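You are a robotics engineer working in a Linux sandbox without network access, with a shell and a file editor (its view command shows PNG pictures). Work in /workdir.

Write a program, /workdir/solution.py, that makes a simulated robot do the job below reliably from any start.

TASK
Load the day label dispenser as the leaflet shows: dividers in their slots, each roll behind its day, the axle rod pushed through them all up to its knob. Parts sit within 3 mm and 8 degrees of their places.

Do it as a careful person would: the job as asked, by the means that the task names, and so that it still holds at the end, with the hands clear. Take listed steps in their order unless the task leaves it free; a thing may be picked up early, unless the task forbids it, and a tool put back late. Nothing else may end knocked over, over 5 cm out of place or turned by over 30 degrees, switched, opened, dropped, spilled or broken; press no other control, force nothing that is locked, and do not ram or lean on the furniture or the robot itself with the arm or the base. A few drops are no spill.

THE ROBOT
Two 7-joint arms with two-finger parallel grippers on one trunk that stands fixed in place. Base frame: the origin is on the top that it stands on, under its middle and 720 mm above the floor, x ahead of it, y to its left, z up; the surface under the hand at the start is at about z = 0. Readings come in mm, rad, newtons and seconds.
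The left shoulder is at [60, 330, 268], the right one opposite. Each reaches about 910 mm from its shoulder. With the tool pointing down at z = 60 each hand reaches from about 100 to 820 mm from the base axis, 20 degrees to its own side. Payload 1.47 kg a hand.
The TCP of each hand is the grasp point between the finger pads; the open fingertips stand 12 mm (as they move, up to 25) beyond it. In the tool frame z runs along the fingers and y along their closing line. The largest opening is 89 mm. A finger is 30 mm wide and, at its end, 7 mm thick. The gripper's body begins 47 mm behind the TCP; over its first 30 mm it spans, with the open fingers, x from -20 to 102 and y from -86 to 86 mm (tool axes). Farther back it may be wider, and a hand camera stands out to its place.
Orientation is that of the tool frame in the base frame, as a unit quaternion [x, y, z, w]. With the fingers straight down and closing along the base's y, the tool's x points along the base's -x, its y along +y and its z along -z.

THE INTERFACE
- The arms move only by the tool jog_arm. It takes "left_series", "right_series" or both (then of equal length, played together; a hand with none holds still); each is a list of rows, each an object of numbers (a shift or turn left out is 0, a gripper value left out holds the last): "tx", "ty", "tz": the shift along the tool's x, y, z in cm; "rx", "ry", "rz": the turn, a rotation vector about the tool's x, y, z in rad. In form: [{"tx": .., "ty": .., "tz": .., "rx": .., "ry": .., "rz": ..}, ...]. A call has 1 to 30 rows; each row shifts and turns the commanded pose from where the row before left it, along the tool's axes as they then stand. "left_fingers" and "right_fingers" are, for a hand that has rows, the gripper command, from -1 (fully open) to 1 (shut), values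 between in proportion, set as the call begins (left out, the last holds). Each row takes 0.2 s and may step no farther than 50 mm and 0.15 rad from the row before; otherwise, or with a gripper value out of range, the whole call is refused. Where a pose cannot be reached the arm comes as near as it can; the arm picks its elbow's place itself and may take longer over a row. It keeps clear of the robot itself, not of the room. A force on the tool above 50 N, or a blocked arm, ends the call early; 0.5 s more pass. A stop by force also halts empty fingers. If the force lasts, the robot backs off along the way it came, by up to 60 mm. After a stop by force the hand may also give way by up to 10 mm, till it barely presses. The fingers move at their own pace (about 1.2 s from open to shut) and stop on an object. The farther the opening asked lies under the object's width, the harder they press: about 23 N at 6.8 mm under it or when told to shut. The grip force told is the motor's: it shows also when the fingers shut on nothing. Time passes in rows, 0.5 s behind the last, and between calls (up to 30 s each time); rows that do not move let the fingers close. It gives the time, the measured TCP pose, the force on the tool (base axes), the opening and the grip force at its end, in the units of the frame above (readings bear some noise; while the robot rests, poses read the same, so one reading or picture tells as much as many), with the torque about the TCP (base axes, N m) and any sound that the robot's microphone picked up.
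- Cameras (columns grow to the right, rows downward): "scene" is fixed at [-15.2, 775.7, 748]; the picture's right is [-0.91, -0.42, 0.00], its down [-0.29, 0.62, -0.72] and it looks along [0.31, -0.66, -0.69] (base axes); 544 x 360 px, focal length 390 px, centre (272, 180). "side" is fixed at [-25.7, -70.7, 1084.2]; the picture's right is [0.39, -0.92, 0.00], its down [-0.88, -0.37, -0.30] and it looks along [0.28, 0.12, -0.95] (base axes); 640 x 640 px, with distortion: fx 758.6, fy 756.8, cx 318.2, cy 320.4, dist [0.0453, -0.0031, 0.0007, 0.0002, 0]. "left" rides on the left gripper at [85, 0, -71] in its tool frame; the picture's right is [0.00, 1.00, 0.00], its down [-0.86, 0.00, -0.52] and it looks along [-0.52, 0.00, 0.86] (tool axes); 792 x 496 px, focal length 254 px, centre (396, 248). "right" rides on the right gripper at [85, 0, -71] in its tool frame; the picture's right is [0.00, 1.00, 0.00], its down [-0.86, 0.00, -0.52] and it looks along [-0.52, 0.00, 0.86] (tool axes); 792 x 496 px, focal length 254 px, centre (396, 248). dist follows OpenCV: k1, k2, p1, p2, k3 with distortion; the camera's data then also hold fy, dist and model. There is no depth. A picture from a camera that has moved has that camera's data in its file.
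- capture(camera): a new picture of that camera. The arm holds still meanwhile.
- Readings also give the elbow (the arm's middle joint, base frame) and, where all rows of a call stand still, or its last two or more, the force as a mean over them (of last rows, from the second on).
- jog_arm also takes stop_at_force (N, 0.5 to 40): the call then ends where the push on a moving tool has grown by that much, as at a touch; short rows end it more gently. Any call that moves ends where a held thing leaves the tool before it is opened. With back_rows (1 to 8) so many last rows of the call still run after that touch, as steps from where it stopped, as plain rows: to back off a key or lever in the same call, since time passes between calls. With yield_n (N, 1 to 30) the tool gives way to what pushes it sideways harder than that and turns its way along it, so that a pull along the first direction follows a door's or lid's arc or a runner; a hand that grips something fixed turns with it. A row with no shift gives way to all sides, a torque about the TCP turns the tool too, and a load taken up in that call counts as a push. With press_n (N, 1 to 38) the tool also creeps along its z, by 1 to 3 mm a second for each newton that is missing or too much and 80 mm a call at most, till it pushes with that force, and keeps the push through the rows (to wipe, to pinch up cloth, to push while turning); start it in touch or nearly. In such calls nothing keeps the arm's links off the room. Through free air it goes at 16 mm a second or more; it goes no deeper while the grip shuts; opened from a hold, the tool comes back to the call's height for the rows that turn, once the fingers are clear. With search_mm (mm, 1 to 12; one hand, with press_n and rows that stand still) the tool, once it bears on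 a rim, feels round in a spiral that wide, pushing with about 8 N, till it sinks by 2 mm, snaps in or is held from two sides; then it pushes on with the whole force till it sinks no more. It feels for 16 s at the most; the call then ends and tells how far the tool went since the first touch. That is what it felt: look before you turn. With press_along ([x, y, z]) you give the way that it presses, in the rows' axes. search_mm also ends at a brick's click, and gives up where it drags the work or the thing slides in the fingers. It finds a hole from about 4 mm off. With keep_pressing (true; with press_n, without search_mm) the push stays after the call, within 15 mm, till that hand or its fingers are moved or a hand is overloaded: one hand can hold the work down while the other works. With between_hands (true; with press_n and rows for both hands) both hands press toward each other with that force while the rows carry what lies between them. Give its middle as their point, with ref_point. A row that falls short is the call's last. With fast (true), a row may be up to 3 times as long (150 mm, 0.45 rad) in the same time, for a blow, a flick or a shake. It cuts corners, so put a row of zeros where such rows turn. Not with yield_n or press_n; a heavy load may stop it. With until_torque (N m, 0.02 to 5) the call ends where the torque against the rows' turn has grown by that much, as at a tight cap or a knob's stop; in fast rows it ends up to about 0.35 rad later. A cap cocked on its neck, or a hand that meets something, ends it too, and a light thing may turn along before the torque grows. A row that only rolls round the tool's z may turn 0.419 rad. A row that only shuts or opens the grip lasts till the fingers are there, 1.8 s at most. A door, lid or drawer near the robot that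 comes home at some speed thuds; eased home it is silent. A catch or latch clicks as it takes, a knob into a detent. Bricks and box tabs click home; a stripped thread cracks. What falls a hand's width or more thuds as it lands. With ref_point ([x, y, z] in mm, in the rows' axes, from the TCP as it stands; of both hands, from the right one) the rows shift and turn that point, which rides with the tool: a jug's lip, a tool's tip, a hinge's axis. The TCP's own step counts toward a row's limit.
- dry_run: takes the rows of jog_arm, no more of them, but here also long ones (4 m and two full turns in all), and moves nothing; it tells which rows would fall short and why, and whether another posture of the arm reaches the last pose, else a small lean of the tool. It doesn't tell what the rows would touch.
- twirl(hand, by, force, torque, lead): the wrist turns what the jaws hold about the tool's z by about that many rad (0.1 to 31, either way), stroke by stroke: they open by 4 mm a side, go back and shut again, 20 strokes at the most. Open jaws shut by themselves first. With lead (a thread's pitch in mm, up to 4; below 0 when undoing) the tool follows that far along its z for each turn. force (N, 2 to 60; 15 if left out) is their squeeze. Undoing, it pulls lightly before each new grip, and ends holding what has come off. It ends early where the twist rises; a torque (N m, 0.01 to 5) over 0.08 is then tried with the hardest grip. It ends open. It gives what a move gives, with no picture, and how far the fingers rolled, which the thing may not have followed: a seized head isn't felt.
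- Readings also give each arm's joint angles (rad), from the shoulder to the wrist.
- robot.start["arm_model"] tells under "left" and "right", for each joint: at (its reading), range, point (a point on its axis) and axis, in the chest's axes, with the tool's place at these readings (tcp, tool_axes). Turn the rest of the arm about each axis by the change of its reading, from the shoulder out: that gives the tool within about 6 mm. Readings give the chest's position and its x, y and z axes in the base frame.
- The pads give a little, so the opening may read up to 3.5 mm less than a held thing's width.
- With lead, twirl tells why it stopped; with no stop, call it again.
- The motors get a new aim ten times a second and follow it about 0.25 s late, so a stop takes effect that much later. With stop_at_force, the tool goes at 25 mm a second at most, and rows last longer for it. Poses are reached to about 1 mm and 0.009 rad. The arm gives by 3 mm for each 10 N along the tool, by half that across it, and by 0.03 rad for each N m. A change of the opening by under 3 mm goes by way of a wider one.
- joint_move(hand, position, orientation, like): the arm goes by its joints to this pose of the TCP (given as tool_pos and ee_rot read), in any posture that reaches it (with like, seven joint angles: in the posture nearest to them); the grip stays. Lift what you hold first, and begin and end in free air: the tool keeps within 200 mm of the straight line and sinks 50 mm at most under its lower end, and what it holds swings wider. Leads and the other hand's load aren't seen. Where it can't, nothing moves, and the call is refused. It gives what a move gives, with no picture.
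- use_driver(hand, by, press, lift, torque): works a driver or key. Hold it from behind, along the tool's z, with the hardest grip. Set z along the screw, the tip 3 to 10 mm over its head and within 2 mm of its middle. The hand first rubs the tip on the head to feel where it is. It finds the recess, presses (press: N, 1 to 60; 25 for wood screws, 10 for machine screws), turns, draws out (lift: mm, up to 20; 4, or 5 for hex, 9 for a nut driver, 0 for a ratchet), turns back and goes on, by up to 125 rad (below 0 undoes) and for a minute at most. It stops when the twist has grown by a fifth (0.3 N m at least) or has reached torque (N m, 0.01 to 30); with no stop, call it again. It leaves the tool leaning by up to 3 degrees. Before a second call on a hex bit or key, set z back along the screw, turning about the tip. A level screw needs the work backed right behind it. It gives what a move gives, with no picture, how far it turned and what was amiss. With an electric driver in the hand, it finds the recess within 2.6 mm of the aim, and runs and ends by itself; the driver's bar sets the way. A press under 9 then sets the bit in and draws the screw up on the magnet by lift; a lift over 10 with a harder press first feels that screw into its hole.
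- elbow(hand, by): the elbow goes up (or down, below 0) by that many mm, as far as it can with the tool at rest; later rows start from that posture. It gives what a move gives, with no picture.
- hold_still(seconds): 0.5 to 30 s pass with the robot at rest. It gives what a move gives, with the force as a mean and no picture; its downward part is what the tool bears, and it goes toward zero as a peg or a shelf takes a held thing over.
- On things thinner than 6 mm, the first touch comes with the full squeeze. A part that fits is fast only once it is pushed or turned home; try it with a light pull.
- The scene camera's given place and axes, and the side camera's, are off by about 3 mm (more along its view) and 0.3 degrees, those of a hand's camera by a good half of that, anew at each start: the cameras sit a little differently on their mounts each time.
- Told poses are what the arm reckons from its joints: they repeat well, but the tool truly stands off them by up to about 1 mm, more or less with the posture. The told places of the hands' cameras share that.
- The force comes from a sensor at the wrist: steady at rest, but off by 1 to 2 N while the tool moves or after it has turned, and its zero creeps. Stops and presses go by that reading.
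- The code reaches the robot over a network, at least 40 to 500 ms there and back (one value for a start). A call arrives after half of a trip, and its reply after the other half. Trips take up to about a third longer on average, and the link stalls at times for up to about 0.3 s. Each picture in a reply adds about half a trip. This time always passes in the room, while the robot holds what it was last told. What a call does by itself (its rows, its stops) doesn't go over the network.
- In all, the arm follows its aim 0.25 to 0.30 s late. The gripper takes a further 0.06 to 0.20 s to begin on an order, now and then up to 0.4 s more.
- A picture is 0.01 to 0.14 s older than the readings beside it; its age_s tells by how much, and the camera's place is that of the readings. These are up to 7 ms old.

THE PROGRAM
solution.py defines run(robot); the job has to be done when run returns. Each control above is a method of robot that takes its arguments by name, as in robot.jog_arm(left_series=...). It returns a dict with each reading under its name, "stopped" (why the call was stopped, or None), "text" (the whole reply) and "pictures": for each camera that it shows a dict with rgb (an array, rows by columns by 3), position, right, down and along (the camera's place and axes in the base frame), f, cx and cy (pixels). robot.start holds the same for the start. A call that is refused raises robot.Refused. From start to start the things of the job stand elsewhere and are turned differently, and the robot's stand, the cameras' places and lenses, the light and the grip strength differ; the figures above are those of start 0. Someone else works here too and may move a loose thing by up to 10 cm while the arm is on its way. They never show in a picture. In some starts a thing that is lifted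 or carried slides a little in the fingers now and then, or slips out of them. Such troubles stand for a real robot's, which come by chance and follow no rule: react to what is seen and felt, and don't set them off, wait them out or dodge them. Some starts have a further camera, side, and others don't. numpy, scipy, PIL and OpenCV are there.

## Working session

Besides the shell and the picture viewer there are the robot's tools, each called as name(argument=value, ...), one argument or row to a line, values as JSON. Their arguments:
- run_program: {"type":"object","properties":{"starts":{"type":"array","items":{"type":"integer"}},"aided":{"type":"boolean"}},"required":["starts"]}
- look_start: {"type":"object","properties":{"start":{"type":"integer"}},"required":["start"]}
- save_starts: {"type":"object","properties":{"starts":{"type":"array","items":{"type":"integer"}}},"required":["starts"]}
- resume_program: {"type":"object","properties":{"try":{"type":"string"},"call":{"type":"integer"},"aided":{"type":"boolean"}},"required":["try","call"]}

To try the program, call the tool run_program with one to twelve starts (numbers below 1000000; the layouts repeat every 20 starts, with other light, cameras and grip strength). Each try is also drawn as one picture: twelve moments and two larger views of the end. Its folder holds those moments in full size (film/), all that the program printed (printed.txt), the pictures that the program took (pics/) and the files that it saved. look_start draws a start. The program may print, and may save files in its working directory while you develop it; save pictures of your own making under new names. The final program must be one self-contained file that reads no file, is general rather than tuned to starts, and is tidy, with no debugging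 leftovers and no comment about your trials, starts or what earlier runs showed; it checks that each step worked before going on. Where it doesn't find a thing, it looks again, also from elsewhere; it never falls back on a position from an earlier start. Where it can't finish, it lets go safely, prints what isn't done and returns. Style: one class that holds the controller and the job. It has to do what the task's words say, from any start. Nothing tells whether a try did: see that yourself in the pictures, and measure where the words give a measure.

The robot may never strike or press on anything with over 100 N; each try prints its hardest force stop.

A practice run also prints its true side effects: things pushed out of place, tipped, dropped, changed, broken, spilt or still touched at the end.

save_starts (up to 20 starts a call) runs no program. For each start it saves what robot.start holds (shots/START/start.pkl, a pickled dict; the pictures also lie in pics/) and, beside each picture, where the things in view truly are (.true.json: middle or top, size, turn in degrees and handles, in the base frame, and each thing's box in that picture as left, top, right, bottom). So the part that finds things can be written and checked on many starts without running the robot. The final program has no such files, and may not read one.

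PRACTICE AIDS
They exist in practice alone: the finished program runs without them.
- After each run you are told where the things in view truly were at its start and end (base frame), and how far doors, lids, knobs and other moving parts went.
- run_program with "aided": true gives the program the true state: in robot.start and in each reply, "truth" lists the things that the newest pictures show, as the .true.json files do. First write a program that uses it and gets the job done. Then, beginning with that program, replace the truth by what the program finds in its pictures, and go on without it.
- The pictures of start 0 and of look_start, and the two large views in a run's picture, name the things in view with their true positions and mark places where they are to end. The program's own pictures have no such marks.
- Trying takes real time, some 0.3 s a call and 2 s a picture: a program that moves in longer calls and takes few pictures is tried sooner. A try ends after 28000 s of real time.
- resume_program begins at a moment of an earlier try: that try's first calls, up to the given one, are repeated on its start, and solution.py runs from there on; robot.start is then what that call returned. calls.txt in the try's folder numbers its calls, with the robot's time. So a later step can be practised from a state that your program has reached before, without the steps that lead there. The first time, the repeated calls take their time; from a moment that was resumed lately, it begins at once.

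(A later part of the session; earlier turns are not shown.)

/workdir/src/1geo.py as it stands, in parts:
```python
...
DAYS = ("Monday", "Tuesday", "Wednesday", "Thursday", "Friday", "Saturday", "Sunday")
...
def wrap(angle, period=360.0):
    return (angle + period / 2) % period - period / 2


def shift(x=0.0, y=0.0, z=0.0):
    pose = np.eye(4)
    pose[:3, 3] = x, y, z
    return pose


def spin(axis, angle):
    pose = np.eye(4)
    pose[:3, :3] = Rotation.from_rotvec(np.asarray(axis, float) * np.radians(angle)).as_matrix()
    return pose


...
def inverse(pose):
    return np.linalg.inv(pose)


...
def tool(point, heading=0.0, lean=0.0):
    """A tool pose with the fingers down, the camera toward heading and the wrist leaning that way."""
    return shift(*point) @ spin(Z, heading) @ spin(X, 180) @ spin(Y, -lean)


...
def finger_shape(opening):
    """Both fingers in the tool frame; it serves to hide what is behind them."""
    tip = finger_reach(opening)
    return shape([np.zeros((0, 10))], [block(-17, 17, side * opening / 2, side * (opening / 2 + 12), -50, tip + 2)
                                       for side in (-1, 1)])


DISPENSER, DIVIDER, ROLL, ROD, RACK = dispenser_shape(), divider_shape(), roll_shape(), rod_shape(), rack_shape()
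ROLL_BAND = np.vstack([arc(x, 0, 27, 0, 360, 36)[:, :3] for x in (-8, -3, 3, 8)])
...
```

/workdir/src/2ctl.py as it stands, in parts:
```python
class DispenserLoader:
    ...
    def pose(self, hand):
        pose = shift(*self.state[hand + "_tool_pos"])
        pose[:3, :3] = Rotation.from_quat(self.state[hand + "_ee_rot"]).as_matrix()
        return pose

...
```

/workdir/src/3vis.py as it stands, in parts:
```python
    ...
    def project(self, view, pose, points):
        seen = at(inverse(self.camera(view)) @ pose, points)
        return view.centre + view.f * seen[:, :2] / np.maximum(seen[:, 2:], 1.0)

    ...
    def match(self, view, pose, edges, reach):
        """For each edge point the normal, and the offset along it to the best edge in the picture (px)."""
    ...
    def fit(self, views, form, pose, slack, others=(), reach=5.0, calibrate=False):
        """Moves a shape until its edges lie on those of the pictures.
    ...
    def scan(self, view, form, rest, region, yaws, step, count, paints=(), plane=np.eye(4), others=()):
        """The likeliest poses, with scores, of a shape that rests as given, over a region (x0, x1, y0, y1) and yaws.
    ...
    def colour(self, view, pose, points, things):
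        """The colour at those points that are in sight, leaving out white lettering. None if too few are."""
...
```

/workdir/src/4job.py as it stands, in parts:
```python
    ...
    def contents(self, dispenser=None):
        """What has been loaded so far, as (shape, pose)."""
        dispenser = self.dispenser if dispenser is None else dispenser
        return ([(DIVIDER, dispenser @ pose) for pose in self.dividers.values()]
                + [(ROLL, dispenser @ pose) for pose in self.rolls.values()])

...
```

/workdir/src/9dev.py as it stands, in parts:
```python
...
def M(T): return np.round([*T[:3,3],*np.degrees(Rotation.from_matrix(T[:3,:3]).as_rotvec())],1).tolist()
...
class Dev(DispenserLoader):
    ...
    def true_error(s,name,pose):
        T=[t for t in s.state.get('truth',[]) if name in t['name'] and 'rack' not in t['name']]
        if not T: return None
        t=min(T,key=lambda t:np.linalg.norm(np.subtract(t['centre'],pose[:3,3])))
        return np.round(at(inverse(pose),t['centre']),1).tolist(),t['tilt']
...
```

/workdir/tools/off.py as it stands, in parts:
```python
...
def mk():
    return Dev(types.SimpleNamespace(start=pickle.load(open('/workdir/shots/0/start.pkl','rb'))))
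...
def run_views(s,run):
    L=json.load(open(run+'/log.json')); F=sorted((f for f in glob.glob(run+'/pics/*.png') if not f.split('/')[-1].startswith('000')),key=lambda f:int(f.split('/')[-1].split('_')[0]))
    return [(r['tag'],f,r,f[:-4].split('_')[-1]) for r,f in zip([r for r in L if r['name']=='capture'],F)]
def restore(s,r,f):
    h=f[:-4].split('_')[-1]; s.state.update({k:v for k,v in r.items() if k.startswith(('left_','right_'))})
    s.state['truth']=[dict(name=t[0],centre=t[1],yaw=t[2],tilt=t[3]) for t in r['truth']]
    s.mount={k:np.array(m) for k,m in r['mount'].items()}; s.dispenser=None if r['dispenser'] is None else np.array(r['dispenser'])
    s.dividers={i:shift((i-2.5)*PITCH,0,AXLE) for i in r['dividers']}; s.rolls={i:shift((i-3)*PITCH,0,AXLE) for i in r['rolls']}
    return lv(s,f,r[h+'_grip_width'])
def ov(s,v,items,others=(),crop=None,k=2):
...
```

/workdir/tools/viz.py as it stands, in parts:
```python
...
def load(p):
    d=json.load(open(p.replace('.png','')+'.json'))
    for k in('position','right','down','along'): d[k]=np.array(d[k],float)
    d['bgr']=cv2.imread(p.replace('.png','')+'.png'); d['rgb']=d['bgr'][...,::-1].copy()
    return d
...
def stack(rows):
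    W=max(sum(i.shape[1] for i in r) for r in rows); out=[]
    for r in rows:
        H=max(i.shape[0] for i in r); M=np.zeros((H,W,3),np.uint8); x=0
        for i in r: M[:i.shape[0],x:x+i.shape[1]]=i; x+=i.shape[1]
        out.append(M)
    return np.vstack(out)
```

```bash
cd /workdir; cat > tmp/a.py <<'E'
import json,glob,re,ast,numpy as np
def vals(l): return [float(x) for x in re.findall(r'-?\d+\.?\d*',l)]
for s in [43,45,47,48,49,50,51,52,53,54]:
    N=open(f'runs/012_start{s}/notes.txt').read().split('\n'); g=lambda k:[vals(l)[1:] for l in N if re.match(r'\d+ '+k+' [-\[\d]',l)]
    print('==',s)
    print(' rack',[(v[0],v[2]) for v in g('rack')])
    print(' held',[(v[0],v[3],v[4],v[5]) for v in g('held')])
    print(' seat',[(v[0],v[1],v[4]) for v in g('seat')])
    print(' div ',[(v[1],v[2]) for v in g('divider')])
    print(' roll',[(v[1],int(v[2])==int(v[0]),v[3],v[4]) for v in g('roll')])
    print(' hand',[(v[0],v[3],v[4]) for v in g('in hand')])
    print(' plcd',[(v[1],v[2],v[8]) for v in g('placed')], 'low',max(v[2] for v in g('lowered')))
E
python3 tmp/a.py | tr -d ' ' | sed 's/),(/) (/g'; python3 - <<'E'
import json,numpy as np
for s in range(43,55):
    L=json.load(open(f'/workdir/runs/012_start{s}/log.json'))
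    for r in L:
        if r['stopped'] and 'changed by as much' not in r['stopped']: print(s,r['n'],r['tag'],r['stopped'][:150])
        ex={k:v for k,v in r['extra'].items() if k not in('taken','head pan, tilt')}
        if ex: print(s,r['n'],r['tag'],str(ex)[:150])
E
```

```text
==43
rack[(0.48,0.72) (0.53,0.71) (0.63,0.68) (0.72,0.66) (0.82,0.71) (0.93,0.65)]
held[(0.52,-0.3,0.2,0.8) (0.58,0.4,-1.6,-1.7) (0.62,-0.5,-1.9,20.7) (0.6,1.1,-0.6,-17.0) (0.74,-0.7,0.7,-0.2) (0.9,0.8,-0.9,-0.1) (0.91,0.8,-0.3,-0.2) (0.93,0.9,-0.6,-0.0)]
seat[(0.0,0.0,0.4) (0.0,0.0,-0.4) (0.0,0.0,7.8) (0.0,0.0,12.8) (0.0,1.5,0.9) (0.0,0.0,-0.5) (0.0,0.0,-0.6) (0.0,0.0,-0.2)]
div[(0.75,0.6) (0.74,0.44) (0.69,-0.95) (0.86,0.44) (0.84,0.53) (0.84,0.53)]
roll[(1.57,True,-0.6,0.1) (1.52,True,-0.4,-0.2) (1.56,True,-0.6,0.8) (1.51,True,-0.4,-0.5) (1.57,True,-0.5,0.4) (1.43,True,-0.6,-0.3) (1.38,True,-0.7,-2.2)]
hand[(0.56,-4.5,-7.2) (0.55,-0.8,-2.0) (0.57,-2.7,-2.9) (0.58,-4.7,-4.5) (0.6,-3.4,-4.1) (0.62,0.6,0.9) (0.62,-0.8,1.3)]
plcd[(0.67,0.0,-0.0) (0.46,-0.1,0.1) (0.6,0.1,-0.5) (0.5,1.3,0.9) (0.54,0.5,-0.2) (0.7,0.9,0.4) (0.44,-0.3,-1.6)]low0.6
==45
rack[(0.54,0.66) (0.49,0.65) (0.59,0.62) (0.69,0.62) (0.8,0.63) (0.85,0.59)]
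held[(0.77,-1.6,0.5,0.4) (0.79,-1.8,0.5,-0.0) (0.82,0.1,-0.3,1.6) (0.84,-1.8,-0.3,-0.5) (0.93,0.1,-0.1,0.6) (0.88,-2.5,-1.3,0.2) (0.95,-2.3,-0.7,0.3) (0.91,-0.3,-0.5,0.5) (0.93,0.1,-0.1,0.2) (0.93,0.1,0.6,-0.3) (0.86,-2.0,-1.1,0.9) (0.86,0.1,-0.2,-0.6)]
seat[(0.0,0.0,-0.0) (0.0,0.0,14.7) (0.0,0.0,0.6) (0.0,0.0,13.5) (0.0,0.0,-0.2) (0.0,0.0,-0.6) (0.0,0.0,16.7) (0.0,0.0,14.2) (0.0,1.5,16.5) (0.0,-1.5,0.1) (0.0,0.0,13.9) (0.0,0.0,-0.9)]
div[(0.63,-0.57) (0.67,-0.58) (0.69,-0.88) (0.67,-0.75) (0.75,-0.31) (0.76,-0.68)]
roll[(1.71,True,-0.3,1.1) (1.62,True,0.2,1.2) (1.46,True,0.1,0.7) (1.5,True,0.8,-0.2) (1.47,True,-0.0,1.0) (1.6,True,0.2,-0.2) (1.46,True,-0.3,-0.6)]
hand[(0.53,-4.1,-4.7) (0.52,1.7,1.7) (0.58,-4.9,-4.8) (0.62,0.7,2.0) (0.57,-3.3,-3.3) (0.64,0.4,2.2) (0.58,0.2,2.1)]
plcd[(0.57,-0.3,-0.4) (0.59,0.1,-0.1) (0.61,-1.0,-0.8) (0.5,0.2,-0.2) (0.53,-0.3,-0.3) (0.56,-0.8,-0.2) (0.5,-1.7,-2.2)]low0.7
==47
rack[(0.5,0.79) (0.6,0.9) (0.64,0.85) (0.68,0.81) (0.76,0.82) (0.84,0.76)]
held[(0.66,-0.2,-0.8,2.4) (0.71,-0.3,-0.4,2.5) (0.68,-0.8,-0.7,-1.4) (0.82,0.0,-0.7,2.5) (0.95,-0.6,-0.1,0.4) (0.93,-0.6,-1.5,-2.8) (0.98,0.2,0.8,2.3) (0.98,-0.2,-0.4,0.4) (0.96,-0.3,-0.2,1.0)]
seat[(0.0,0.0,0.3) (0.0,0.0,0.4) (0.0,0.0,-0.2) (0.0,0.0,0.9) (0.0,0.0,0.0) (0.0,0.0,11.8) (0.0,0.0,13.3) (0.0,1.5,16.4) (0.0,-1.5,-0.5)]
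div[(0.91,0.21) (0.76,0.21) (0.88,0.26) (0.66,-3.43) (0.72,-1.49) (0.68,-3.32)]
roll[(1.73,True,0.9,1.8) (1.74,True,0.6,0.8) (1.54,True,1.1,1.8) (1.64,True,0.3,0.7) (1.78,True,1.1,1.5) (1.68,True,0.4,1.2) (1.51,True,-0.0,-0.1)]
hand[(0.6,1.5,-0.1) (0.6,1.0,2.4) (0.53,-3.9,-4.6) (0.48,-5.1,-8.8) (0.61,-3.9,-3.3) (0.69,1.2,1.8) (0.71,0.3,2.1)]
plcd[(0.78,-0.3,0.3) (0.73,-0.8,-0.7) (0.63,-0.0,0.7) (0.59,-0.3,0.6) (0.52,0.0,0.2) (0.76,-0.8,0.1) (0.55,0.7,0.5)]low0.8
==48
rack[(0.5,0.79) (0.49,0.79) (0.62,0.76) (0.76,0.76) (0.79,0.76) (0.93,0.78)]
held[(0.95,-0.1,-0.6,-0.7) (0.96,-1.0,-1.1,-0.7) (0.93,0.5,-0.6,-0.4) (0.95,-0.2,-3.9,-0.4) (0.91,-0.3,0.5,-0.0) (0.88,-0.4,-0.2,1.0)]
seat[(0.0,0.0,-0.1) (0.0,0.0,-0.6) (0.0,0.0,0.3) (0.0,0.0,0.6) (0.0,0.0,0.4) (0.0,0.0,0.8)]
div[(0.87,0.81) (0.83,-0.28) (0.78,0.83) (0.91,-0.46) (0.89,-0.41) (0.94,0.94)]
roll[(1.7,True,-0.5,-0.7) (1.63,False,0.0,-1.2) (1.51,True,-0.7,0.4) (1.5,True,0.1,-1.6) (1.59,True,-0.6,-0.4) (1.61,True,-0.3,-0.9) (1.52,True,-0.1,-2.4)]
hand[(0.42,-4.8,-5.9) (0.61,0.8,-0.4) (0.45,-3.4,-3.7) (0.75,0.4,0.7) (0.45,-4.2,-5.9) (0.58,0.9,0.7) (0.71,1.3,1.0)]
plcd[(0.7,0.3,0.1) (0.77,-0.0,-0.8) (0.65,0.7,-0.7) (0.76,0.3,0.2) (0.73,1.2,0.5) (0.77,0.8,-0.1) (0.64,1.8,1.4)]low0.3
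==49
rack[(0.49,0.81) (0.57,0.85) (0.69,0.76) (0.76,0.81) (0.77,0.79) (0.87,0.85)]
held[(0.87,-2.1,-0.7,-0.1) (0.83,-1.3,-0.6,0.4) (0.91,-1.2,-0.5,-1.2) (0.95,-1.4,-0.7,-0.2) (0.84,-1.7,-1.2,1.1) (0.93,-1.7,-0.5,-0.2) (0.93,-0.0,-0.2,0.1) (0.95,-0.2,-0.1,1.4) (0.91,0.7,0.1,-1.2)]
seat[(0.0,0.0,0.4) (0.0,0.0,0.2) (0.0,0.0,0.1) (0.0,0.0,-0.5) (0.0,0.0,-0.3) (0.0,0.0,13.9) (0.0,0.0,13.1) (0.0,1.5,16.9) (0.0,-1.5,-0.7)]
div[(0.79,-0.3) (0.88,0.61) (0.72,0.25) (0.75,-0.08) (0.84,-0.24) (0.93,-0.48)]
roll[(1.63,True,0.9,0.5) (1.67,True,1.0,-0.2) (1.45,True,0.8,0.2) (1.52,True,1.1,-0.5) (1.7,True,0.7,0.3) (1.53,True,1.1,0.3) (1.46,True,1.3,-0.8)]
hand[(0.47,-5.0,-3.7) (0.61,2.0,1.3) (0.59,-3.4,-2.9) (0.53,0.1,1.3) (0.47,-4.6,-4.5) (0.7,0.8,1.8) (0.61,0.9,1.7)]
plcd[(0.75,-0.5,0.9) (0.65,-1.4,0.3) (0.64,-0.7,0.2) (0.75,-1.0,0.3) (0.74,-1.0,-0.2) (0.66,-0.3,1.0) (0.59,0.3,1.0)]low0.7
==50
rack[(0.53,0.78) (0.59,0.82) (0.66,0.76) (0.77,0.76) (0.83,0.78) (0.92,0.72)]
held[(0.9,0.7,-0.8,0.7) (0.82,0.5,-0.6,-1.7) (0.93,0.4,-1.3,-1.1) (0.95,0.3,-1.1,0.8) (0.96,0.2,-1.0,0.5) (0.93,-0.6,-0.9,0.2)]
seat[(0.0,0.0,-0.6) (0.0,0.0,0.3) (0.0,0.0,-0.2) (0.0,0.0,-0.2) (0.0,0.0,-0.3) (0.0,0.0,-0.5)]
div[(0.7,4.59) (0.9,0.81) (0.85,0.75) (0.83,-0.25) (0.71,3.75) (0.82,1.54)]
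roll[(1.72,True,0.2,-0.6) (1.71,True,-0.3,-1.7) (1.57,True,-0.7,-0.8) (1.64,True,0.3,-1.1) (1.71,True,0.4,-0.9) (1.64,True,-0.3,-1.7) (1.48,True,-0.5,-1.4)]
hand[(0.65,0.9,1.5) (0.65,1.7,1.0) (0.56,-2.8,-7.1) (0.7,0.8,0.8) (0.56,-3.6,-3.1) (0.75,0.7,1.3) (0.69,0.6,1.4)]
plcd[(0.56,1.4,1.9) (0.7,0.1,-0.0) (0.67,-0.0,0.0) (0.82,-1.4,-1.6) (0.79,0.2,-0.6) (0.72,0.4,-0.4) (0.7,-0.6,-0.9)]low0.9
==51
rack[(0.51,0.82) (0.53,0.82) (0.65,0.75) (0.71,0.81) (0.72,0.79) (0.91,0.75)]
held[(0.89,1.2,0.1,-0.5) (0.8,-0.0,-0.3,0.2) (0.72,0.3,-0.5,0.1) (0.9,0.9,-0.3,0.6) (0.88,0.1,-1.7,0.2) (0.88,0.2,-0.8,-0.8)]
seat[(0.0,0.0,-0.1) (0.0,0.0,-0.4) (0.0,0.0,-0.1) (0.0,0.0,-0.3) (0.0,0.0,-0.6) (0.0,0.0,0.9)]
div[(0.76,5.88) (0.84,0.63) (0.85,-0.75) (0.87,0.48) (0.93,0.74) (0.88,0.82)]
roll[(1.7,True,-0.6,0.3) (1.69,True,0.1,-0.9) (1.62,True,-0.8,0.0) (1.64,True,-0.4,-1.5) (1.65,True,-0.8,-0.0) (1.57,True,-0.1,-0.5) (1.44,True,-0.6,-2.0)]
hand[(0.6,-4.2,-3.5) (0.62,1.4,1.7) (0.58,-4.8,-4.1) (0.62,0.2,1.4) (0.44,-4.2,-4.3) (0.73,1.0,1.7) (0.72,-0.4,1.2)]
plcd[(0.56,0.4,0.3) (0.67,0.9,0.2) (0.57,0.1,-0.4) (0.54,-0.1,-0.1) (0.77,0.4,-0.5) (0.78,0.8,0.1) (0.57,0.4,-0.3)]low0.7
==52
rack[(0.5,0.82) (0.54,0.78) (0.64,0.76) (0.74,0.74) (0.79,0.68) (0.84,0.75)]
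held[(0.8,-1.7,-0.2,-1.0) (0.8,0.4,0.8,3.0) (0.84,-1.4,-0.2,-0.1) (0.89,-1.7,-0.2,0.4) (0.74,0.2,0.2,-0.0) (0.91,-1.7,-0.1,0.2) (0.91,-1.9,-1.3,0.2) (0.89,-1.7,-0.1,0.1)]
seat[(0.0,0.0,13.2) (0.0,0.0,1.0) (0.0,0.0,0.2) (0.0,0.0,13.8) (0.0,0.0,0.1) (0.0,0.0,-0.4) (0.0,0.0,-0.3) (0.0,0.0,-0.2)]
div[(0.68,5.29) (0.79,0.07) (0.76,-0.09) (0.66,5.43) (0.87,-0.14) (0.82,0.13)]
roll[(1.71,True,0.3,0.7) (1.63,False,0.3,0.4) (1.63,True,1.0,-0.0) (1.61,True,-0.2,-0.8) (1.67,True,0.5,1.0) (1.67,True,0.1,0.6) (1.54,True,0.0,-0.5)]
hand[(0.6,-3.7,-3.1) (0.72,1.9,1.3) (0.43,-5.5,-5.5) (0.76,0.7,1.2) (0.6,-3.6,-2.4) (0.73,1.3,1.4) (0.69,-0.2,0.9)]
plcd[(0.81,-0.8,0.1) (0.79,-0.5,0.4) (0.79,-0.5,-0.2) (0.79,-0.2,-0.4) (0.71,-0.9,-0.9) (0.79,-0.0,0.8) (0.8,0.8,2.1)]low0.5
==53
rack[(0.5,0.79) (0.51,0.79) (0.57,0.81) (0.66,0.76) (0.75,0.76) (0.79,0.79)]
held[(0.96,1.5,0.6,-0.2) (0.88,0.9,0.1,-1.2) (0.86,0.4,-0.7,0.1) (0.96,0.6,0.1,0.2) (0.89,1.7,0.9,0.3) (0.85,0.8,0.7,0.5)]
seat[(0.0,0.0,-0.3) (0.0,0.0,0.5) (0.0,0.0,-0.7) (0.0,0.0,0.2) (0.0,0.0,1.7) (0.0,0.0,0.8)]
div[(0.88,-0.33) (0.75,0.73) (0.76,-0.12) (0.64,3.31) (0.91,0.76) (0.93,0.66)]
roll[(1.64,True,-1.1,0.8) (1.56,True,-1.1,0.3) (1.55,True,-1.1,0.9) (1.67,True,-1.2,0.3) (1.63,True,-0.7,1.1) (1.54,True,-0.7,1.4) (1.44,True,-0.3,-1.7)]
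hand[(0.51,-4.0,-5.3) (0.59,-1.1,-0.9) (0.6,-3.1,-2.9) (0.56,-3.8,-4.1) (0.6,-3.0,-3.2) (0.61,1.7,0.8) (0.49,-7.3,-4.9)]
plcd[(0.68,0.6,0.3) (0.59,-0.3,-0.5) (0.63,0.6,0.0) (0.48,0.7,-0.4) (0.41,0.3,-0.9) (0.55,1.9,1.4) (0.65,-1.4,-2.5)]low0.8
==54
rack[(0.52,0.79) (0.59,0.69) (0.64,0.76) (0.73,0.76) (0.87,0.78) (0.9,0.76)]
held[(0.81,-0.3,0.5,-1.9) (0.83,-0.3,-0.5,-1.4) (0.8,-0.9,0.2,0.4) (0.95,0.0,-0.9,0.2) (0.86,-0.2,-5.0,-2.6) (0.92,-0.2,-1.2,-1.0)]
seat[(0.0,0.0,1.3) (0.0,0.0,0.4) (0.0,0.0,0.1) (0.0,0.0,0.0) (0.0,0.0,-0.1) (0.0,0.0,0.1)]
div[(0.93,1.01) (0.83,1.03) (0.79,0.72) (0.9,-0.19) (0.88,1.14) (0.87,-0.19)]
roll[(1.69,True,-0.7,1.1) (1.53,True,-0.2,-0.0) (1.46,True,-0.9,0.9) (1.55,True,-1.3,-0.5) (1.55,True,-1.4,0.4) (1.57,True,-1.4,-0.9) (1.53,True,-1.0,-1.6)]
hand[(0.55,-3.6,-5.3) (0.38,-0.4,4.4) (0.53,-2.4,-5.8) (0.58,-1.5,-2.4) (0.56,-3.9,-8.6) (0.53,1.2,1.7) (0.68,1.7,-5.4)]
plcd[(0.47,0.7,-0.0) (0.64,1.0,0.2) (0.69,0.6,-0.5) (0.62,0.2,-0.1) (0.66,0.8,0.3) (0.65,0.6,0.2) (0.7,0.8,0.4)]low0.4/workdir/tmp/a.py:4: SyntaxWarning: invalid escape sequence '\['
  N=open(f'runs/012_start{s}/notes.txt').read().split('\n'); g=lambda k:[vals(l)[1:] for l in N if re.match(r'\d+ '+k+' [-\[\d]',l)]
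```

```bash
cd /workdir; cat > tmp/a.py <<'E'
exec(open('/workdir/tools/off.py').read())
import re
for st in (45,47,49,52,43):
    run=f'runs/012_start{st}'; s=mk(); L=json.load(open(run+'/log.json')); V=run_views(s,run)
    N={int(l.split()[0]):l for l in open(run+'/notes.txt') if ' held ' in l or ' seat ' in l}
    for t,f,r,h in V:
        if 'see_held_divider' in t:
            v=restore(s,r,f); idx=len(s.dividers); hand=s.pose('right'); D=s.dispenser
            held=inverse(tool((0,-4,0),90,20)@shift(z=-28))
            others=[(finger_shape(3),hand),(DISPENSER,D),*s.contents()]
            plane=hand@held@spin(Y,90)
            g=s.scan(v,DIVIDER,spin(Y,-90),(-12,20,-14,14),np.arange(-24,25,3.0),2,6,(),plane,others)
            b=max([s.fit([v],DIVIDER,p,(0.3,2,2,3,0,0),others,reach=3) for p in [hand@held]+[x.pose for x in g]],key=lambda f:f.hits)
            fd=s.fit([v],DISPENSER,D,(0.5,2,2,0,0,0.1),[(DIVIDER,b.pose),*s.contents()],reach=4)
            seat=N.get(r['n']+2,'').split('[')
            print(st,r['n'],idx,'div-in-hand',M(inverse(hand@held)@b.pose)[1:4],'disp',M(inverse(D)@fd.pose)[:3],round(fd.share,2),fd.count,'true div',s.true_error('divider',b.pose)[0][1],'disp',s.true_error('dispenser',D)[0][:2],seat[1:3] and (seat[1].strip(),seat[2].strip()),L[r['n']+1]['right_wrist_force'])
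E
python3 tmp/a.py
```

```text
45 46 0 div-in-hand [-1.6, 0.5, 0.4] disp [0.1, -1.8, 0.3] 0.59 145 true div 1.5 disp [0.5, -5.9] ('0, 0]', '-1.1, -0.1, -0.0]') [-1.5, -0.3, 1.0]
45 66 1 div-in-hand [-1.8, 0.5, -0.0] disp [0.0, -2.3, 0.1] 0.61 159 true div 1.5 disp [0.6, -6.0] ('0, 0]', '-1.3, 0.2, 14.7]') [-1.1, 0.4, 0.1]
45 72 1 div-in-hand [-1.7, 0.1, -0.3] disp [0.1, -2.4, -0.1] 0.57 155 true div 0.8 disp [0.2, -6.1] ('0, 0]', '-1.2, 0.2, 0.6]') [-2.2, -1.3, 1.4]
45 92 2 div-in-hand [-1.8, -0.3, -0.5] disp [0.1, -2.1, 0.3] 0.56 151 true div 1.3 disp [0.3, -6.1] ('0, 0]', '-1.6, 0.1, 13.5]') [-2.3, 0.4, 0.0]
45 98 2 div-in-hand [-1.7, -0.4, 0.1] disp [0.2, -2.2, 0.0] 0.58 149 true div 1.4 disp [0.3, -6.2] ('0, 0]', '-1.5, -0.2, -0.2]') [-3.4, -0.5, 1.7]
45 118 3 div-in-hand [-2.5, -1.3, 0.2] disp [0.3, -2.0, 0.2] 0.59 146 true div 1.5 disp [0.4, -6.2] ('0, 0]', '-1.6, 0.1, -0.6]') [-3.2, -0.3, 2.1]
45 138 4 div-in-hand [-2.3, -0.7, 0.3] disp [0.1, -2.3, 0.8] 0.47 140 true div 1.5 disp [0.4, -6.4] ('0, 0]', '0.5, 0.3, 16.7]') [-0.2, 0.1, 0.6]
45 144 4 div-in-hand [-2.5, -1.1, 0.6] disp [0.3, -2.1, 0.9] 0.47 140 true div 1.8 disp [0.7, -6.3] ('0, 0]', '-1.1, -0.4, 14.2]') [-1.3, 0.3, -0.1]
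45 150 4 div-in-hand [-2.4, -1.1, 0.8] disp [0.1, -2.4, 0.5] 0.48 139 true div 1.7 disp [0.3, -6.5] ('0, 1.5]', '-0.5, 0.3, 16.5]') [-0.2, -0.1, 0.6]
45 156 4 div-in-hand [-2.3, -0.6, 0.4] disp [0.2, -2.3, 0.8] 0.49 140 true div 0.8 disp [0.4, -6.5] ('0, -1.5]', '-0.2, -0.1, 0.1]') [-0.2, -0.7, 0.7]
45 176 5 div-in-hand [-2.0, -1.1, 0.9] disp [0.6, -2.1, 0.1] 0.53 157 true div 1.1 disp [0.4, -6.2] ('0, 0]', '-0.9, 0.2, 13.9]') [-0.6, 0.0, 0.6]
45 182 5 div-in-hand [-2.0, -1.2, 0.5] disp [0.5, -2.3, -0.1] 0.55 150 true div 1.4 disp [0.3, -6.4] ('0, 0]', '-1.2, -0.1, -0.9]') [-2.9, -0.4, 1.1]
47 46 0 div-in-hand [-0.2, -0.8, 2.4] disp [0.1, -0.2, 0.1] 0.63 145 true div 0.3 disp [1.1, -5.4] ('0, 0]', '-0.5, 0.0, 0.3]') [0.7, -0.3, 0.4]
47 66 1 div-in-hand [-0.3, -0.4, 2.5] disp [0.1, 0.0, 0.4] 0.68 157 true div 0.6 disp [1.3, -5.4] ('0, 0]', '0.4, -0.1, 0.4]') [0.0, -0.3, 0.6]
47 86 2 div-in-hand [-0.8, -0.7, -1.4] disp [0.2, -0.5, 0.1] 0.7 171 true div -0.1 disp [1.4, -5.6] ('0, 0]', '-1.0, -0.1, -0.2]') [-0.9, -1.1, 0.8]
47 106 3 div-in-hand [0.0, -0.7, 2.5] disp [0.3, -0.5, 0.4] 0.74 159 true div 0.6 disp [1.5, -5.5] ('0, 0]', '0.3, -0.1, 0.9]') [-0.3, -0.6, 0.4]
47 126 4 div-in-hand [-0.6, -0.1, 0.4] disp [0.2, -0.6, 0.8] 0.66 139 true div 0.4 disp [1.4, -5.5] ('0, 0]', '0.0, -0.4, 0.0]') [-0.2, -0.8, 0.2]
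47 146 5 div-in-hand [-0.6, -1.5, -2.8] disp [0.3, -0.8, -0.0] 0.64 147 true div 0.1 disp [1.3, -5.7] ('0, 0]', '-0.9, 0.5, 11.8]') [-0.7, -0.2, 0.0]
47 152 5 div-in-hand [-0.3, -0.7, 0.0] disp [0.4, -1.1, 0.0] 0.65 151 true div 0.6 disp [1.5, -6.0] ('0, 0]', '-0.4, 0.5, 13.3]') [-0.1, -0.3, -0.2]
47 158 5 div-in-hand [-0.5, -1.2, 0.0] disp [0.2, -0.9, -0.0] 0.64 149 true div 0.3 disp [1.3, -5.7] ('0, 1.5]', '0.4, 1.1, 16.4]') [0.2, 0.1, 0.5]
47 164 5 div-in-hand [-0.7, -1.2, -0.2] disp [0.3, -1.1, -0.2] 0.67 149 true div -0.2 disp [1.3, -5.9] ('0, -1.5]', '0.8, 0.1, -0.5]') [-0.2, -0.7, 0.2]
49 47 0 div-in-hand [-2.1, -0.7, -0.1] disp [0.1, -1.3, 0.7] 0.55 146 true div 1.0 disp [0.3, -5.3] ('0, 0]', '-0.8, 0.2, 0.4]') [-2.8, 0.0, 1.5]
49 67 1 div-in-hand [-1.3, -0.6, 0.4] disp [0.1, -1.2, 0.1] 0.63 158 true div 0.4 disp [0.2, -5.3] ('0, 0]', '-0.7, 0.0, 0.2]') [-1.1, -0.1, 0.9]
49 87 2 div-in-hand [-1.2, -0.5, -1.2] disp [-0.0, -1.5, -0.1] 0.62 154 true div 0.6 disp [0.1, -5.3] ('0, 0]', '-1.1, 0.3, 0.1]') [-1.0, -0.3, 1.1]
49 107 3 div-in-hand [-1.4, -0.7, -0.2] disp [-0.0, -1.1, -0.0] 0.64 143 true div 1.0 disp [0.1, -5.2] ('0, 0]', '-0.6, 0.1, -0.5]') [-2.9, 0.0, 1.4]
49 127 4 div-in-hand [-1.7, -1.2, 1.1] disp [-0.6, -0.8, -0.3] 0.56 134 true div 1.2 disp [-0.1, -5.3] ('0, 0]', '-0.8, 0.3, -0.3]') [-1.3, -0.5, 0.6]
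49 147 5 div-in-hand [-1.7, -0.5, -0.2] disp [-0.5, -0.8, -0.6] 0.63 162 true div 0.7 disp [-0.1, -5.7] ('0, 0]', '-0.7, 0.3, 13.9]') [-2.1, -0.4, 0.0]
49 153 5 div-in-hand [-1.7, -0.6, -0.1] disp [-0.7, -0.5, -0.5] 0.61 161 true div 0.1 disp [-0.3, -5.3] ('0, 0]', '-0.7, 0.3, 13.1]') [-2.0, -0.1, -0.8]
49 159 5 div-in-hand [-1.9, -0.8, -0.3] disp [-0.3, -0.5, -0.2] 0.6 163 true div 1.0 disp [0.0, -5.3] ('0, 1.5]', '0.3, 0.3, 16.9]') [-0.1, -0.3, 0.6]
49 165 5 div-in-hand [-1.2, -0.7, 0.3] disp [-0.7, -0.7, -0.6] 0.65 161 true div 0.8 disp [-0.3, -5.5] ('0, -1.5]', '0.7, 0.2, -0.7]') [-0.3, 0.0, 0.4]
52 34 0 div-in-hand [-1.7, -0.2, -1.0] disp [0.1, -1.6, 0.6] 0.61 148 true div -0.6 disp [-0.1, -6.5] ('0, 0]', '-1.6, 1.0, 13.2]') [-0.9, 0.0, 0.5]
52 40 0 div-in-hand [-1.2, 0.7, 0.4] disp [0.0, -1.7, 0.2] 0.6 147 true div -0.0 disp [0.0, -6.6] ('0, 0]', '-0.8, 0.1, 1.0]') [-0.3, -0.3, 0.6]
52 60 1 div-in-hand [-1.4, -0.2, -0.1] disp [0.1, -1.4, 0.2] 0.66 161 true div -0.2 disp [-0.1, -6.4] ('0, 0]', '-0.6, -0.4, 0.2]') [-3.1, -0.2, 2.2]
52 80 2 div-in-hand [-1.7, -0.2, 0.4] disp [-0.1, -1.3, -0.1] 0.67 171 true div -0.3 disp [-0.3, -6.3] ('0, 0]', '-0.8, 0.7, 13.8]') [-0.6, 0.2, -0.5]
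52 86 2 div-in-hand [-1.4, 0.0, 0.1] disp [-0.1, -1.5, -0.2] 0.67 169 true div 0.5 disp [-0.2, -6.4] ('0, 0]', '-0.7, 0.4, 0.1]') [-3.1, -0.6, 1.6]
52 106 3 div-in-hand [-1.7, -0.1, 0.2] disp [-0.1, -1.2, -0.0] 0.69 158 true div 0.1 disp [-0.1, -6.3] ('0, 0]', '-0.7, 0.4, -0.4]') [-0.6, -0.2, 0.3]
52 126 4 div-in-hand [-1.9, -1.3, 0.2] disp [-0.3, -1.9, 1.1] 0.69 152 true div -0.4 disp [0.4, -6.8] ('0, 0]', '-1.0, 0.1, -0.3]') [-3.1, -0.7, 1.7]
52 146 5 div-in-hand [-1.7, -0.1, 0.1] disp [-0.5, -1.7, -0.2] 0.68 161 true div -0.2 disp [-0.2, -6.5] ('0, 0]', '-0.7, 0.1, -0.2]') [-3.5, -0.5, 2.4]
43 47 0 div-in-hand [-0.3, 0.2, 0.8] disp [0.1, 0.9, -0.1] 0.5 140 true div 0.8 disp [0.1, -4.1] ('0, 0]', '-0.1, 0.4, 0.4]') [-0.7, -0.5, 2.3]
43 67 1 div-in-hand [0.4, -1.6, -1.7] disp [-0.0, 0.9, -0.1] 0.46 154 true div -0.0 disp [0.4, -4.1] ('0, 0]', '0.2, 0.6, -0.4]') [0.6, -0.5, 0.6]
43 87 2 div-in-hand [-0.5, -1.9, 20.7] disp [-0.0, 0.6, -0.3] 0.49 166 true div 1.8 disp [0.2, -4.2] ('0, 0]', '0.3, 0.7, 7.8]') [-0.1, -0.3, 0.9]
43 93 2 div-in-hand [0.7, -2.0, 4.0] disp [0.0, 0.8, -0.2] 0.54 168 true div 0.2 disp [0.1, -4.2] ('0, 0]', '0.3, 0.5, 12.8]') [0.5, 0.3, -0.4]
43 99 2 div-in-hand [0.0, -1.1, 1.8] disp [0.0, 0.7, -0.3] 0.58 172 true div 0.9 disp [0.0, -4.3] ('0, 1.5]', '-0.1, 0.4, 0.9]') [-0.1, 0.2, 0.5]
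43 119 3 div-in-hand [0.8, -0.9, -0.1] disp [0.2, 0.7, 0.4] 0.62 143 true div 0.9 disp [0.1, -3.9] ('0, 0]', '0.4, 0.3, -0.5]') [0.0, -0.2, 0.4]
43 139 4 div-in-hand [0.8, -0.3, -0.2] disp [-0.2, 0.6, 0.7] 0.58 136 true div 0.0 disp [0.1, -4.0] ('0, 0]', '0.2, -0.0, -0.6]') [0.3, 0.3, 0.7]
43 159 5 div-in-hand [0.9, -0.6, -0.0] disp [0.4, 0.4, 0.2] 0.51 145 true div 0.8 disp [0.2, -4.1] ('0, 0]', '0.4, 0.3, -0.2]') [-0.2, -0.7, 2.7]
```

```bash
cd /workdir; cat > tmp/a.py <<'E'
exec(open('/workdir/tools/off.py').read())
ims=[]
for st,ns in ((43,(87,93,99)),(54,(None,))):
    run=f'runs/012_start{st}'; s=mk(); V=run_views(s,run)
    k=0
    for t,f,r,h in V:
        if 'see_held_divider' in t:
            k+=1
            if r['n'] in ns or (st==54 and k==5):
                v=restore(s,r,f); hand=s.pose('right'); D=s.dispenser
                held=inverse(tool((0,-4,0),90,20)@shift(z=-28))
                others=[(finger_shape(3),hand),(DISPENSER,D),*s.contents()]
                plane=hand@held@spin(Y,90)
                g=s.scan(v,DIVIDER,spin(Y,-90),(-12,20,-14,14),np.arange(-24,25,3.0),2,6,(),plane,others)
                F=[s.fit([v],DIVIDER,p,(0.3,2,2,3,0,0),others,reach=3) for p in [hand@held]+[x.pose for x in g]]
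                b=max(F,key=lambda f:f.hits); print([(f.hits,M(inverse(hand@held)@f.pose)[3]) for f in F],[t for t in r['truth'] if t[0]=='divider' and t[1][2]>80])
                u=s.project(v,b.pose,np.zeros((1,3)))[0]
                c=(u[0]-90,max(u[1]-90,0),u[0]+90,u[1]+110)
                ims.append([ov(s,v,[],crop=c,k=2),ov(s,v,[(DIVIDER,b.pose)],others,crop=c,k=2)])
cv2.imwrite('tmp/m.png',stack([[i[0] for i in ims],[i[1] for i in ims]]))
E
python3 tmp/a.py
```

```text
[(34, 1.8), (32, -0.5), (32, 6.5), (18, -14.3), (35, 20.7), (13, -6.3), (31, 6.5)] [['divider', [239.0, 165.0, 110.0], -90.0, 0]]
[(31, 0.3), (35, 4.0), (33, -3.7), (30, 17.5), (25, -20.1), (13, 1.2), (27, -0.3)] [['divider', [242.0, 164.0, 111.0], -89.0, 21]]
[(39, 1.8), (39, 3.2), (31, -6.7), (34, -22.4), (32, 15.4), (30, 15.5), (10, -12.1)] [['divider', [240.0, 165.0, 112.0], -90.0, 4]]
[(50, -2.6), (45, -0.1), (46, -5.4), (36, 14.6), (48, -3.0), (35, -23.2), (41, 6.2)] [['divider', [239.0, -22.0, 106.0], -90.0, 3]]
```

View /workdir/tmp/m.png

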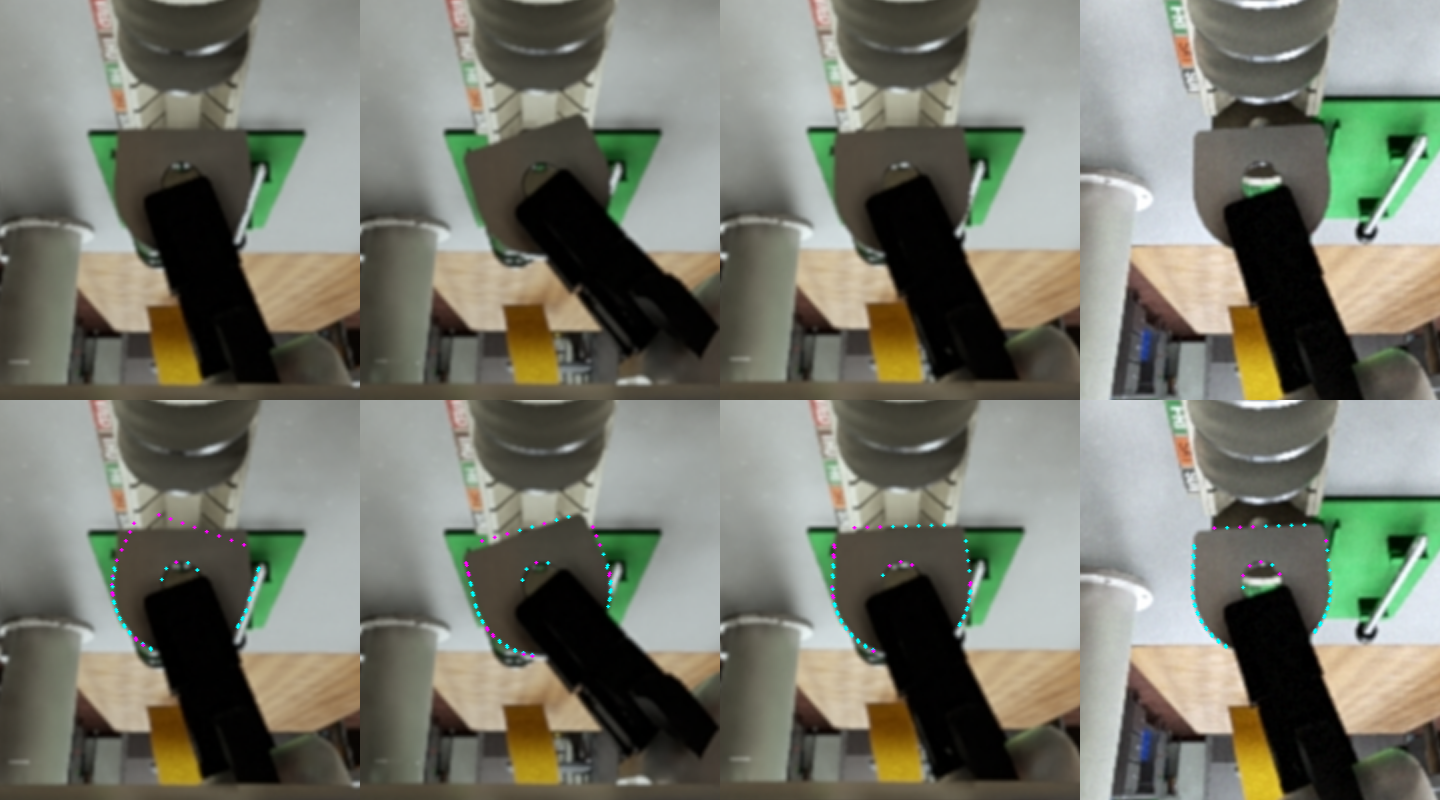

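```bash
cd /workdir; cat > tmp/a.py <<'E'
exec(open('/workdir/tools/off.py').read())
rows=[]
for run in sorted(glob.glob('runs/012_*')+glob.glob('runs/011_*')):
  s=mk()
  for t,f,r,h in run_views(s,run):
    if 'fetch_roll' in t or 'find_rolls' in t:
        v=restore(s,r,f)
        pixels = v.image[v.free][::37]; white=np.median(pixels[pixels.min(1) >= np.percentile(pixels.min(1), 60)], axis=0)
        R={d:[t for t in s.state['truth'] if DAYS[d].lower() in t['name']] for d in range(7)}
        R={d:shift(*T[0]['centre'])@spin(Z,T[0]['yaw']-90) for d,T in R.items() if T and d not in s.rolls}
        for day,p in R.items():
            if 'find_rolls' not in t and day!=len(s.rolls): continue
            c=s.colour(v,p,ROLL_BAND,[(ROLL,q) for q in R.values()])
            if c is not None: rows.append((int(run[-2:]),'find_rolls' in t,day,*c,*white))
np.save('tmp/cols.npy',rows)
A=np.array(rows)
import colorsys
for d in range(7):
    B=A[A[:,2]==d]; C=B[:,3:6]/B[:,6:9]*225
    H=np.array([colorsys.rgb_to_hsv(*c/255) for c in C]); H[:,0]=wrap(H[:,0]*360-100)+100
    print(DAYS[d],len(B),'rgb',np.median(C,0).round(),'hue',np.percentile(H[:,0],[0,50,100]).round(),'sat',np.percentile(H[:,1],[0,50,100]).round(2),'val',np.percentile(H[:,2],[0,50,100]).round(2))
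print(A[:,6:9].min(0),A[:,6:9].max(0))
E
python3 tmp/a.py
```

```text
Monday 28 rgb [ 47.  83. 178.] hue [218. 223. 229.] sat [0.62 0.74 0.9 ] val [0.47 0.7  0.92]
Tuesday 28 rgb [228. 203.  35.] hue [47. 53. 58.] sat [0.72 0.85 0.94] val [0.76 0.9  1.04]
Wednesday 28 rgb [215.  51.  44.] hue [1. 3. 5.] sat [0.67 0.81 0.92] val [0.6  0.84 0.97]
Thursday 29 rgb [115.  60.  32.] hue [14. 21. 29.] sat [0.48 0.71 0.87] val [0.29 0.45 0.58]
Friday 29 rgb [ 68. 166.  83.] hue [117. 128. 137.] sat [0.48 0.59 0.68] val [0.41 0.65 0.84]
Saturday 31 rgb [221. 119.  27.] hue [19. 26. 33.] sat [0.76 0.88 0.97] val [0.76 0.87 1.02]
Sunday 28 rgb [35. 32. 29.] hue [-58.  30.  47.] sat [0.02 0.15 0.34] val [0.06 0.14 0.33]
[116.17022705 118.36045074 112.77833557] [254.83488464 254.7802124  254.71774292]
```

```bash
cd /workdir; cat > tmp/a.py <<'E'
import numpy as np
np.set_printoptions(linewidth=200,suppress=True)
A=np.load('tmp/cols.npy'); C=A[:,3:6]/A[:,6:9]*225; day=A[:,2].astype(int)
REF=np.array([(47,83,180),(228,205,35),(215,50,45),(115,60,32),(65,168,82),(222,120,28),(35,33,32)],float)
def feat(c,o,w,g):
    top=c.max(-1,keepdims=True); low=c.min(-1,keepdims=True)
    return np.concatenate([(c-g*low)/(top-g*low+o),w*np.log(top+o)],-1)
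for g in (0,0.5,0.8,1):
  for o in (20,40):
    for w in (0.4,0.6):
        G=np.linalg.norm(feat(C,o,w,g)[:,None]-feat(REF,o,w,g),axis=2); own=G[np.arange(len(C)),day].copy(); G[np.arange(len(C)),day]=9
        print(g,o,w,'own max',np.array([own[day==d].max() for d in range(7)]).round(2),'margin min',np.array([(G.min(1)-own)[day==d].min() for d in range(7)]).round(2))
E
python3 tmp/a.py
```

```text
0 20 0.4 own max [0.19 0.14 0.18 0.24 0.2  0.18 0.44] margin min [0.46 0.13 0.08 0.08 0.35 0.02 0.21]
0 20 0.6 own max [0.24 0.14 0.22 0.26 0.27 0.18 0.49] margin min [0.45 0.12 0.08 0.1  0.37 0.03 0.15]
0 40 0.4 own max [0.18 0.12 0.17 0.2  0.2  0.16 0.42] margin min [0.39 0.1  0.07 0.08 0.25 0.02 0.08]
0 40 0.6 own max [0.23 0.13 0.21 0.24 0.25 0.16 0.48] margin min [0.41 0.1  0.07 0.1  0.28 0.03 0.05]
0.5 20 0.4 own max [0.17 0.11 0.14 0.19 0.21 0.15 0.45] margin min [0.55 0.15 0.16 0.09 0.39 0.06 0.14]
0.5 20 0.6 own max [0.23 0.12 0.19 0.25 0.28 0.15 0.53] margin min [0.59 0.14 0.14 0.11 0.43 0.06 0.06]
0.5 40 0.4 own max [0.16 0.11 0.13 0.19 0.21 0.13 0.41] margin min [0.45 0.13 0.14 0.09 0.3  0.05 0.03]
0.5 40 0.6 own max [0.21 0.12 0.18 0.23 0.26 0.14 0.47] margin min [ 0.48  0.12  0.11  0.11  0.32  0.05 -0.01]
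0.8 20 0.4 own max [0.15 0.11 0.13 0.18 0.22 0.15 0.43] margin min [0.62 0.17 0.15 0.1  0.45 0.07 0.05]
0.8 20 0.6 own max [0.22 0.12 0.18 0.25 0.29 0.16 0.51] margin min [ 0.66  0.16  0.12  0.12  0.48  0.08 -0.02]
0.8 40 0.4 own max [0.15 0.1  0.12 0.18 0.21 0.14 0.33] margin min [0.53 0.14 0.13 0.1  0.36 0.07 0.08]
0.8 40 0.6 own max [0.21 0.11 0.17 0.23 0.26 0.15 0.4 ] margin min [0.56 0.13 0.09 0.11 0.38 0.07 0.02]
1 20 0.4 own max [0.16 0.1  0.12 0.18 0.23 0.16 0.43] margin min [ 0.76  0.18  0.13  0.1   0.57  0.06 -0.02]
1 20 0.6 own max [0.22 0.12 0.18 0.24 0.29 0.16 0.46] margin min [0.73 0.17 0.1  0.12 0.59 0.09 0.01]
1 40 0.4 own max [0.16 0.1  0.12 0.17 0.22 0.15 0.3 ] margin min [0.62 0.15 0.11 0.1  0.43 0.08 0.12]
1 40 0.6 own max [0.2  0.11 0.17 0.22 0.27 0.15 0.32] margin min [0.61 0.14 0.08 0.12 0.45 0.08 0.14]
```

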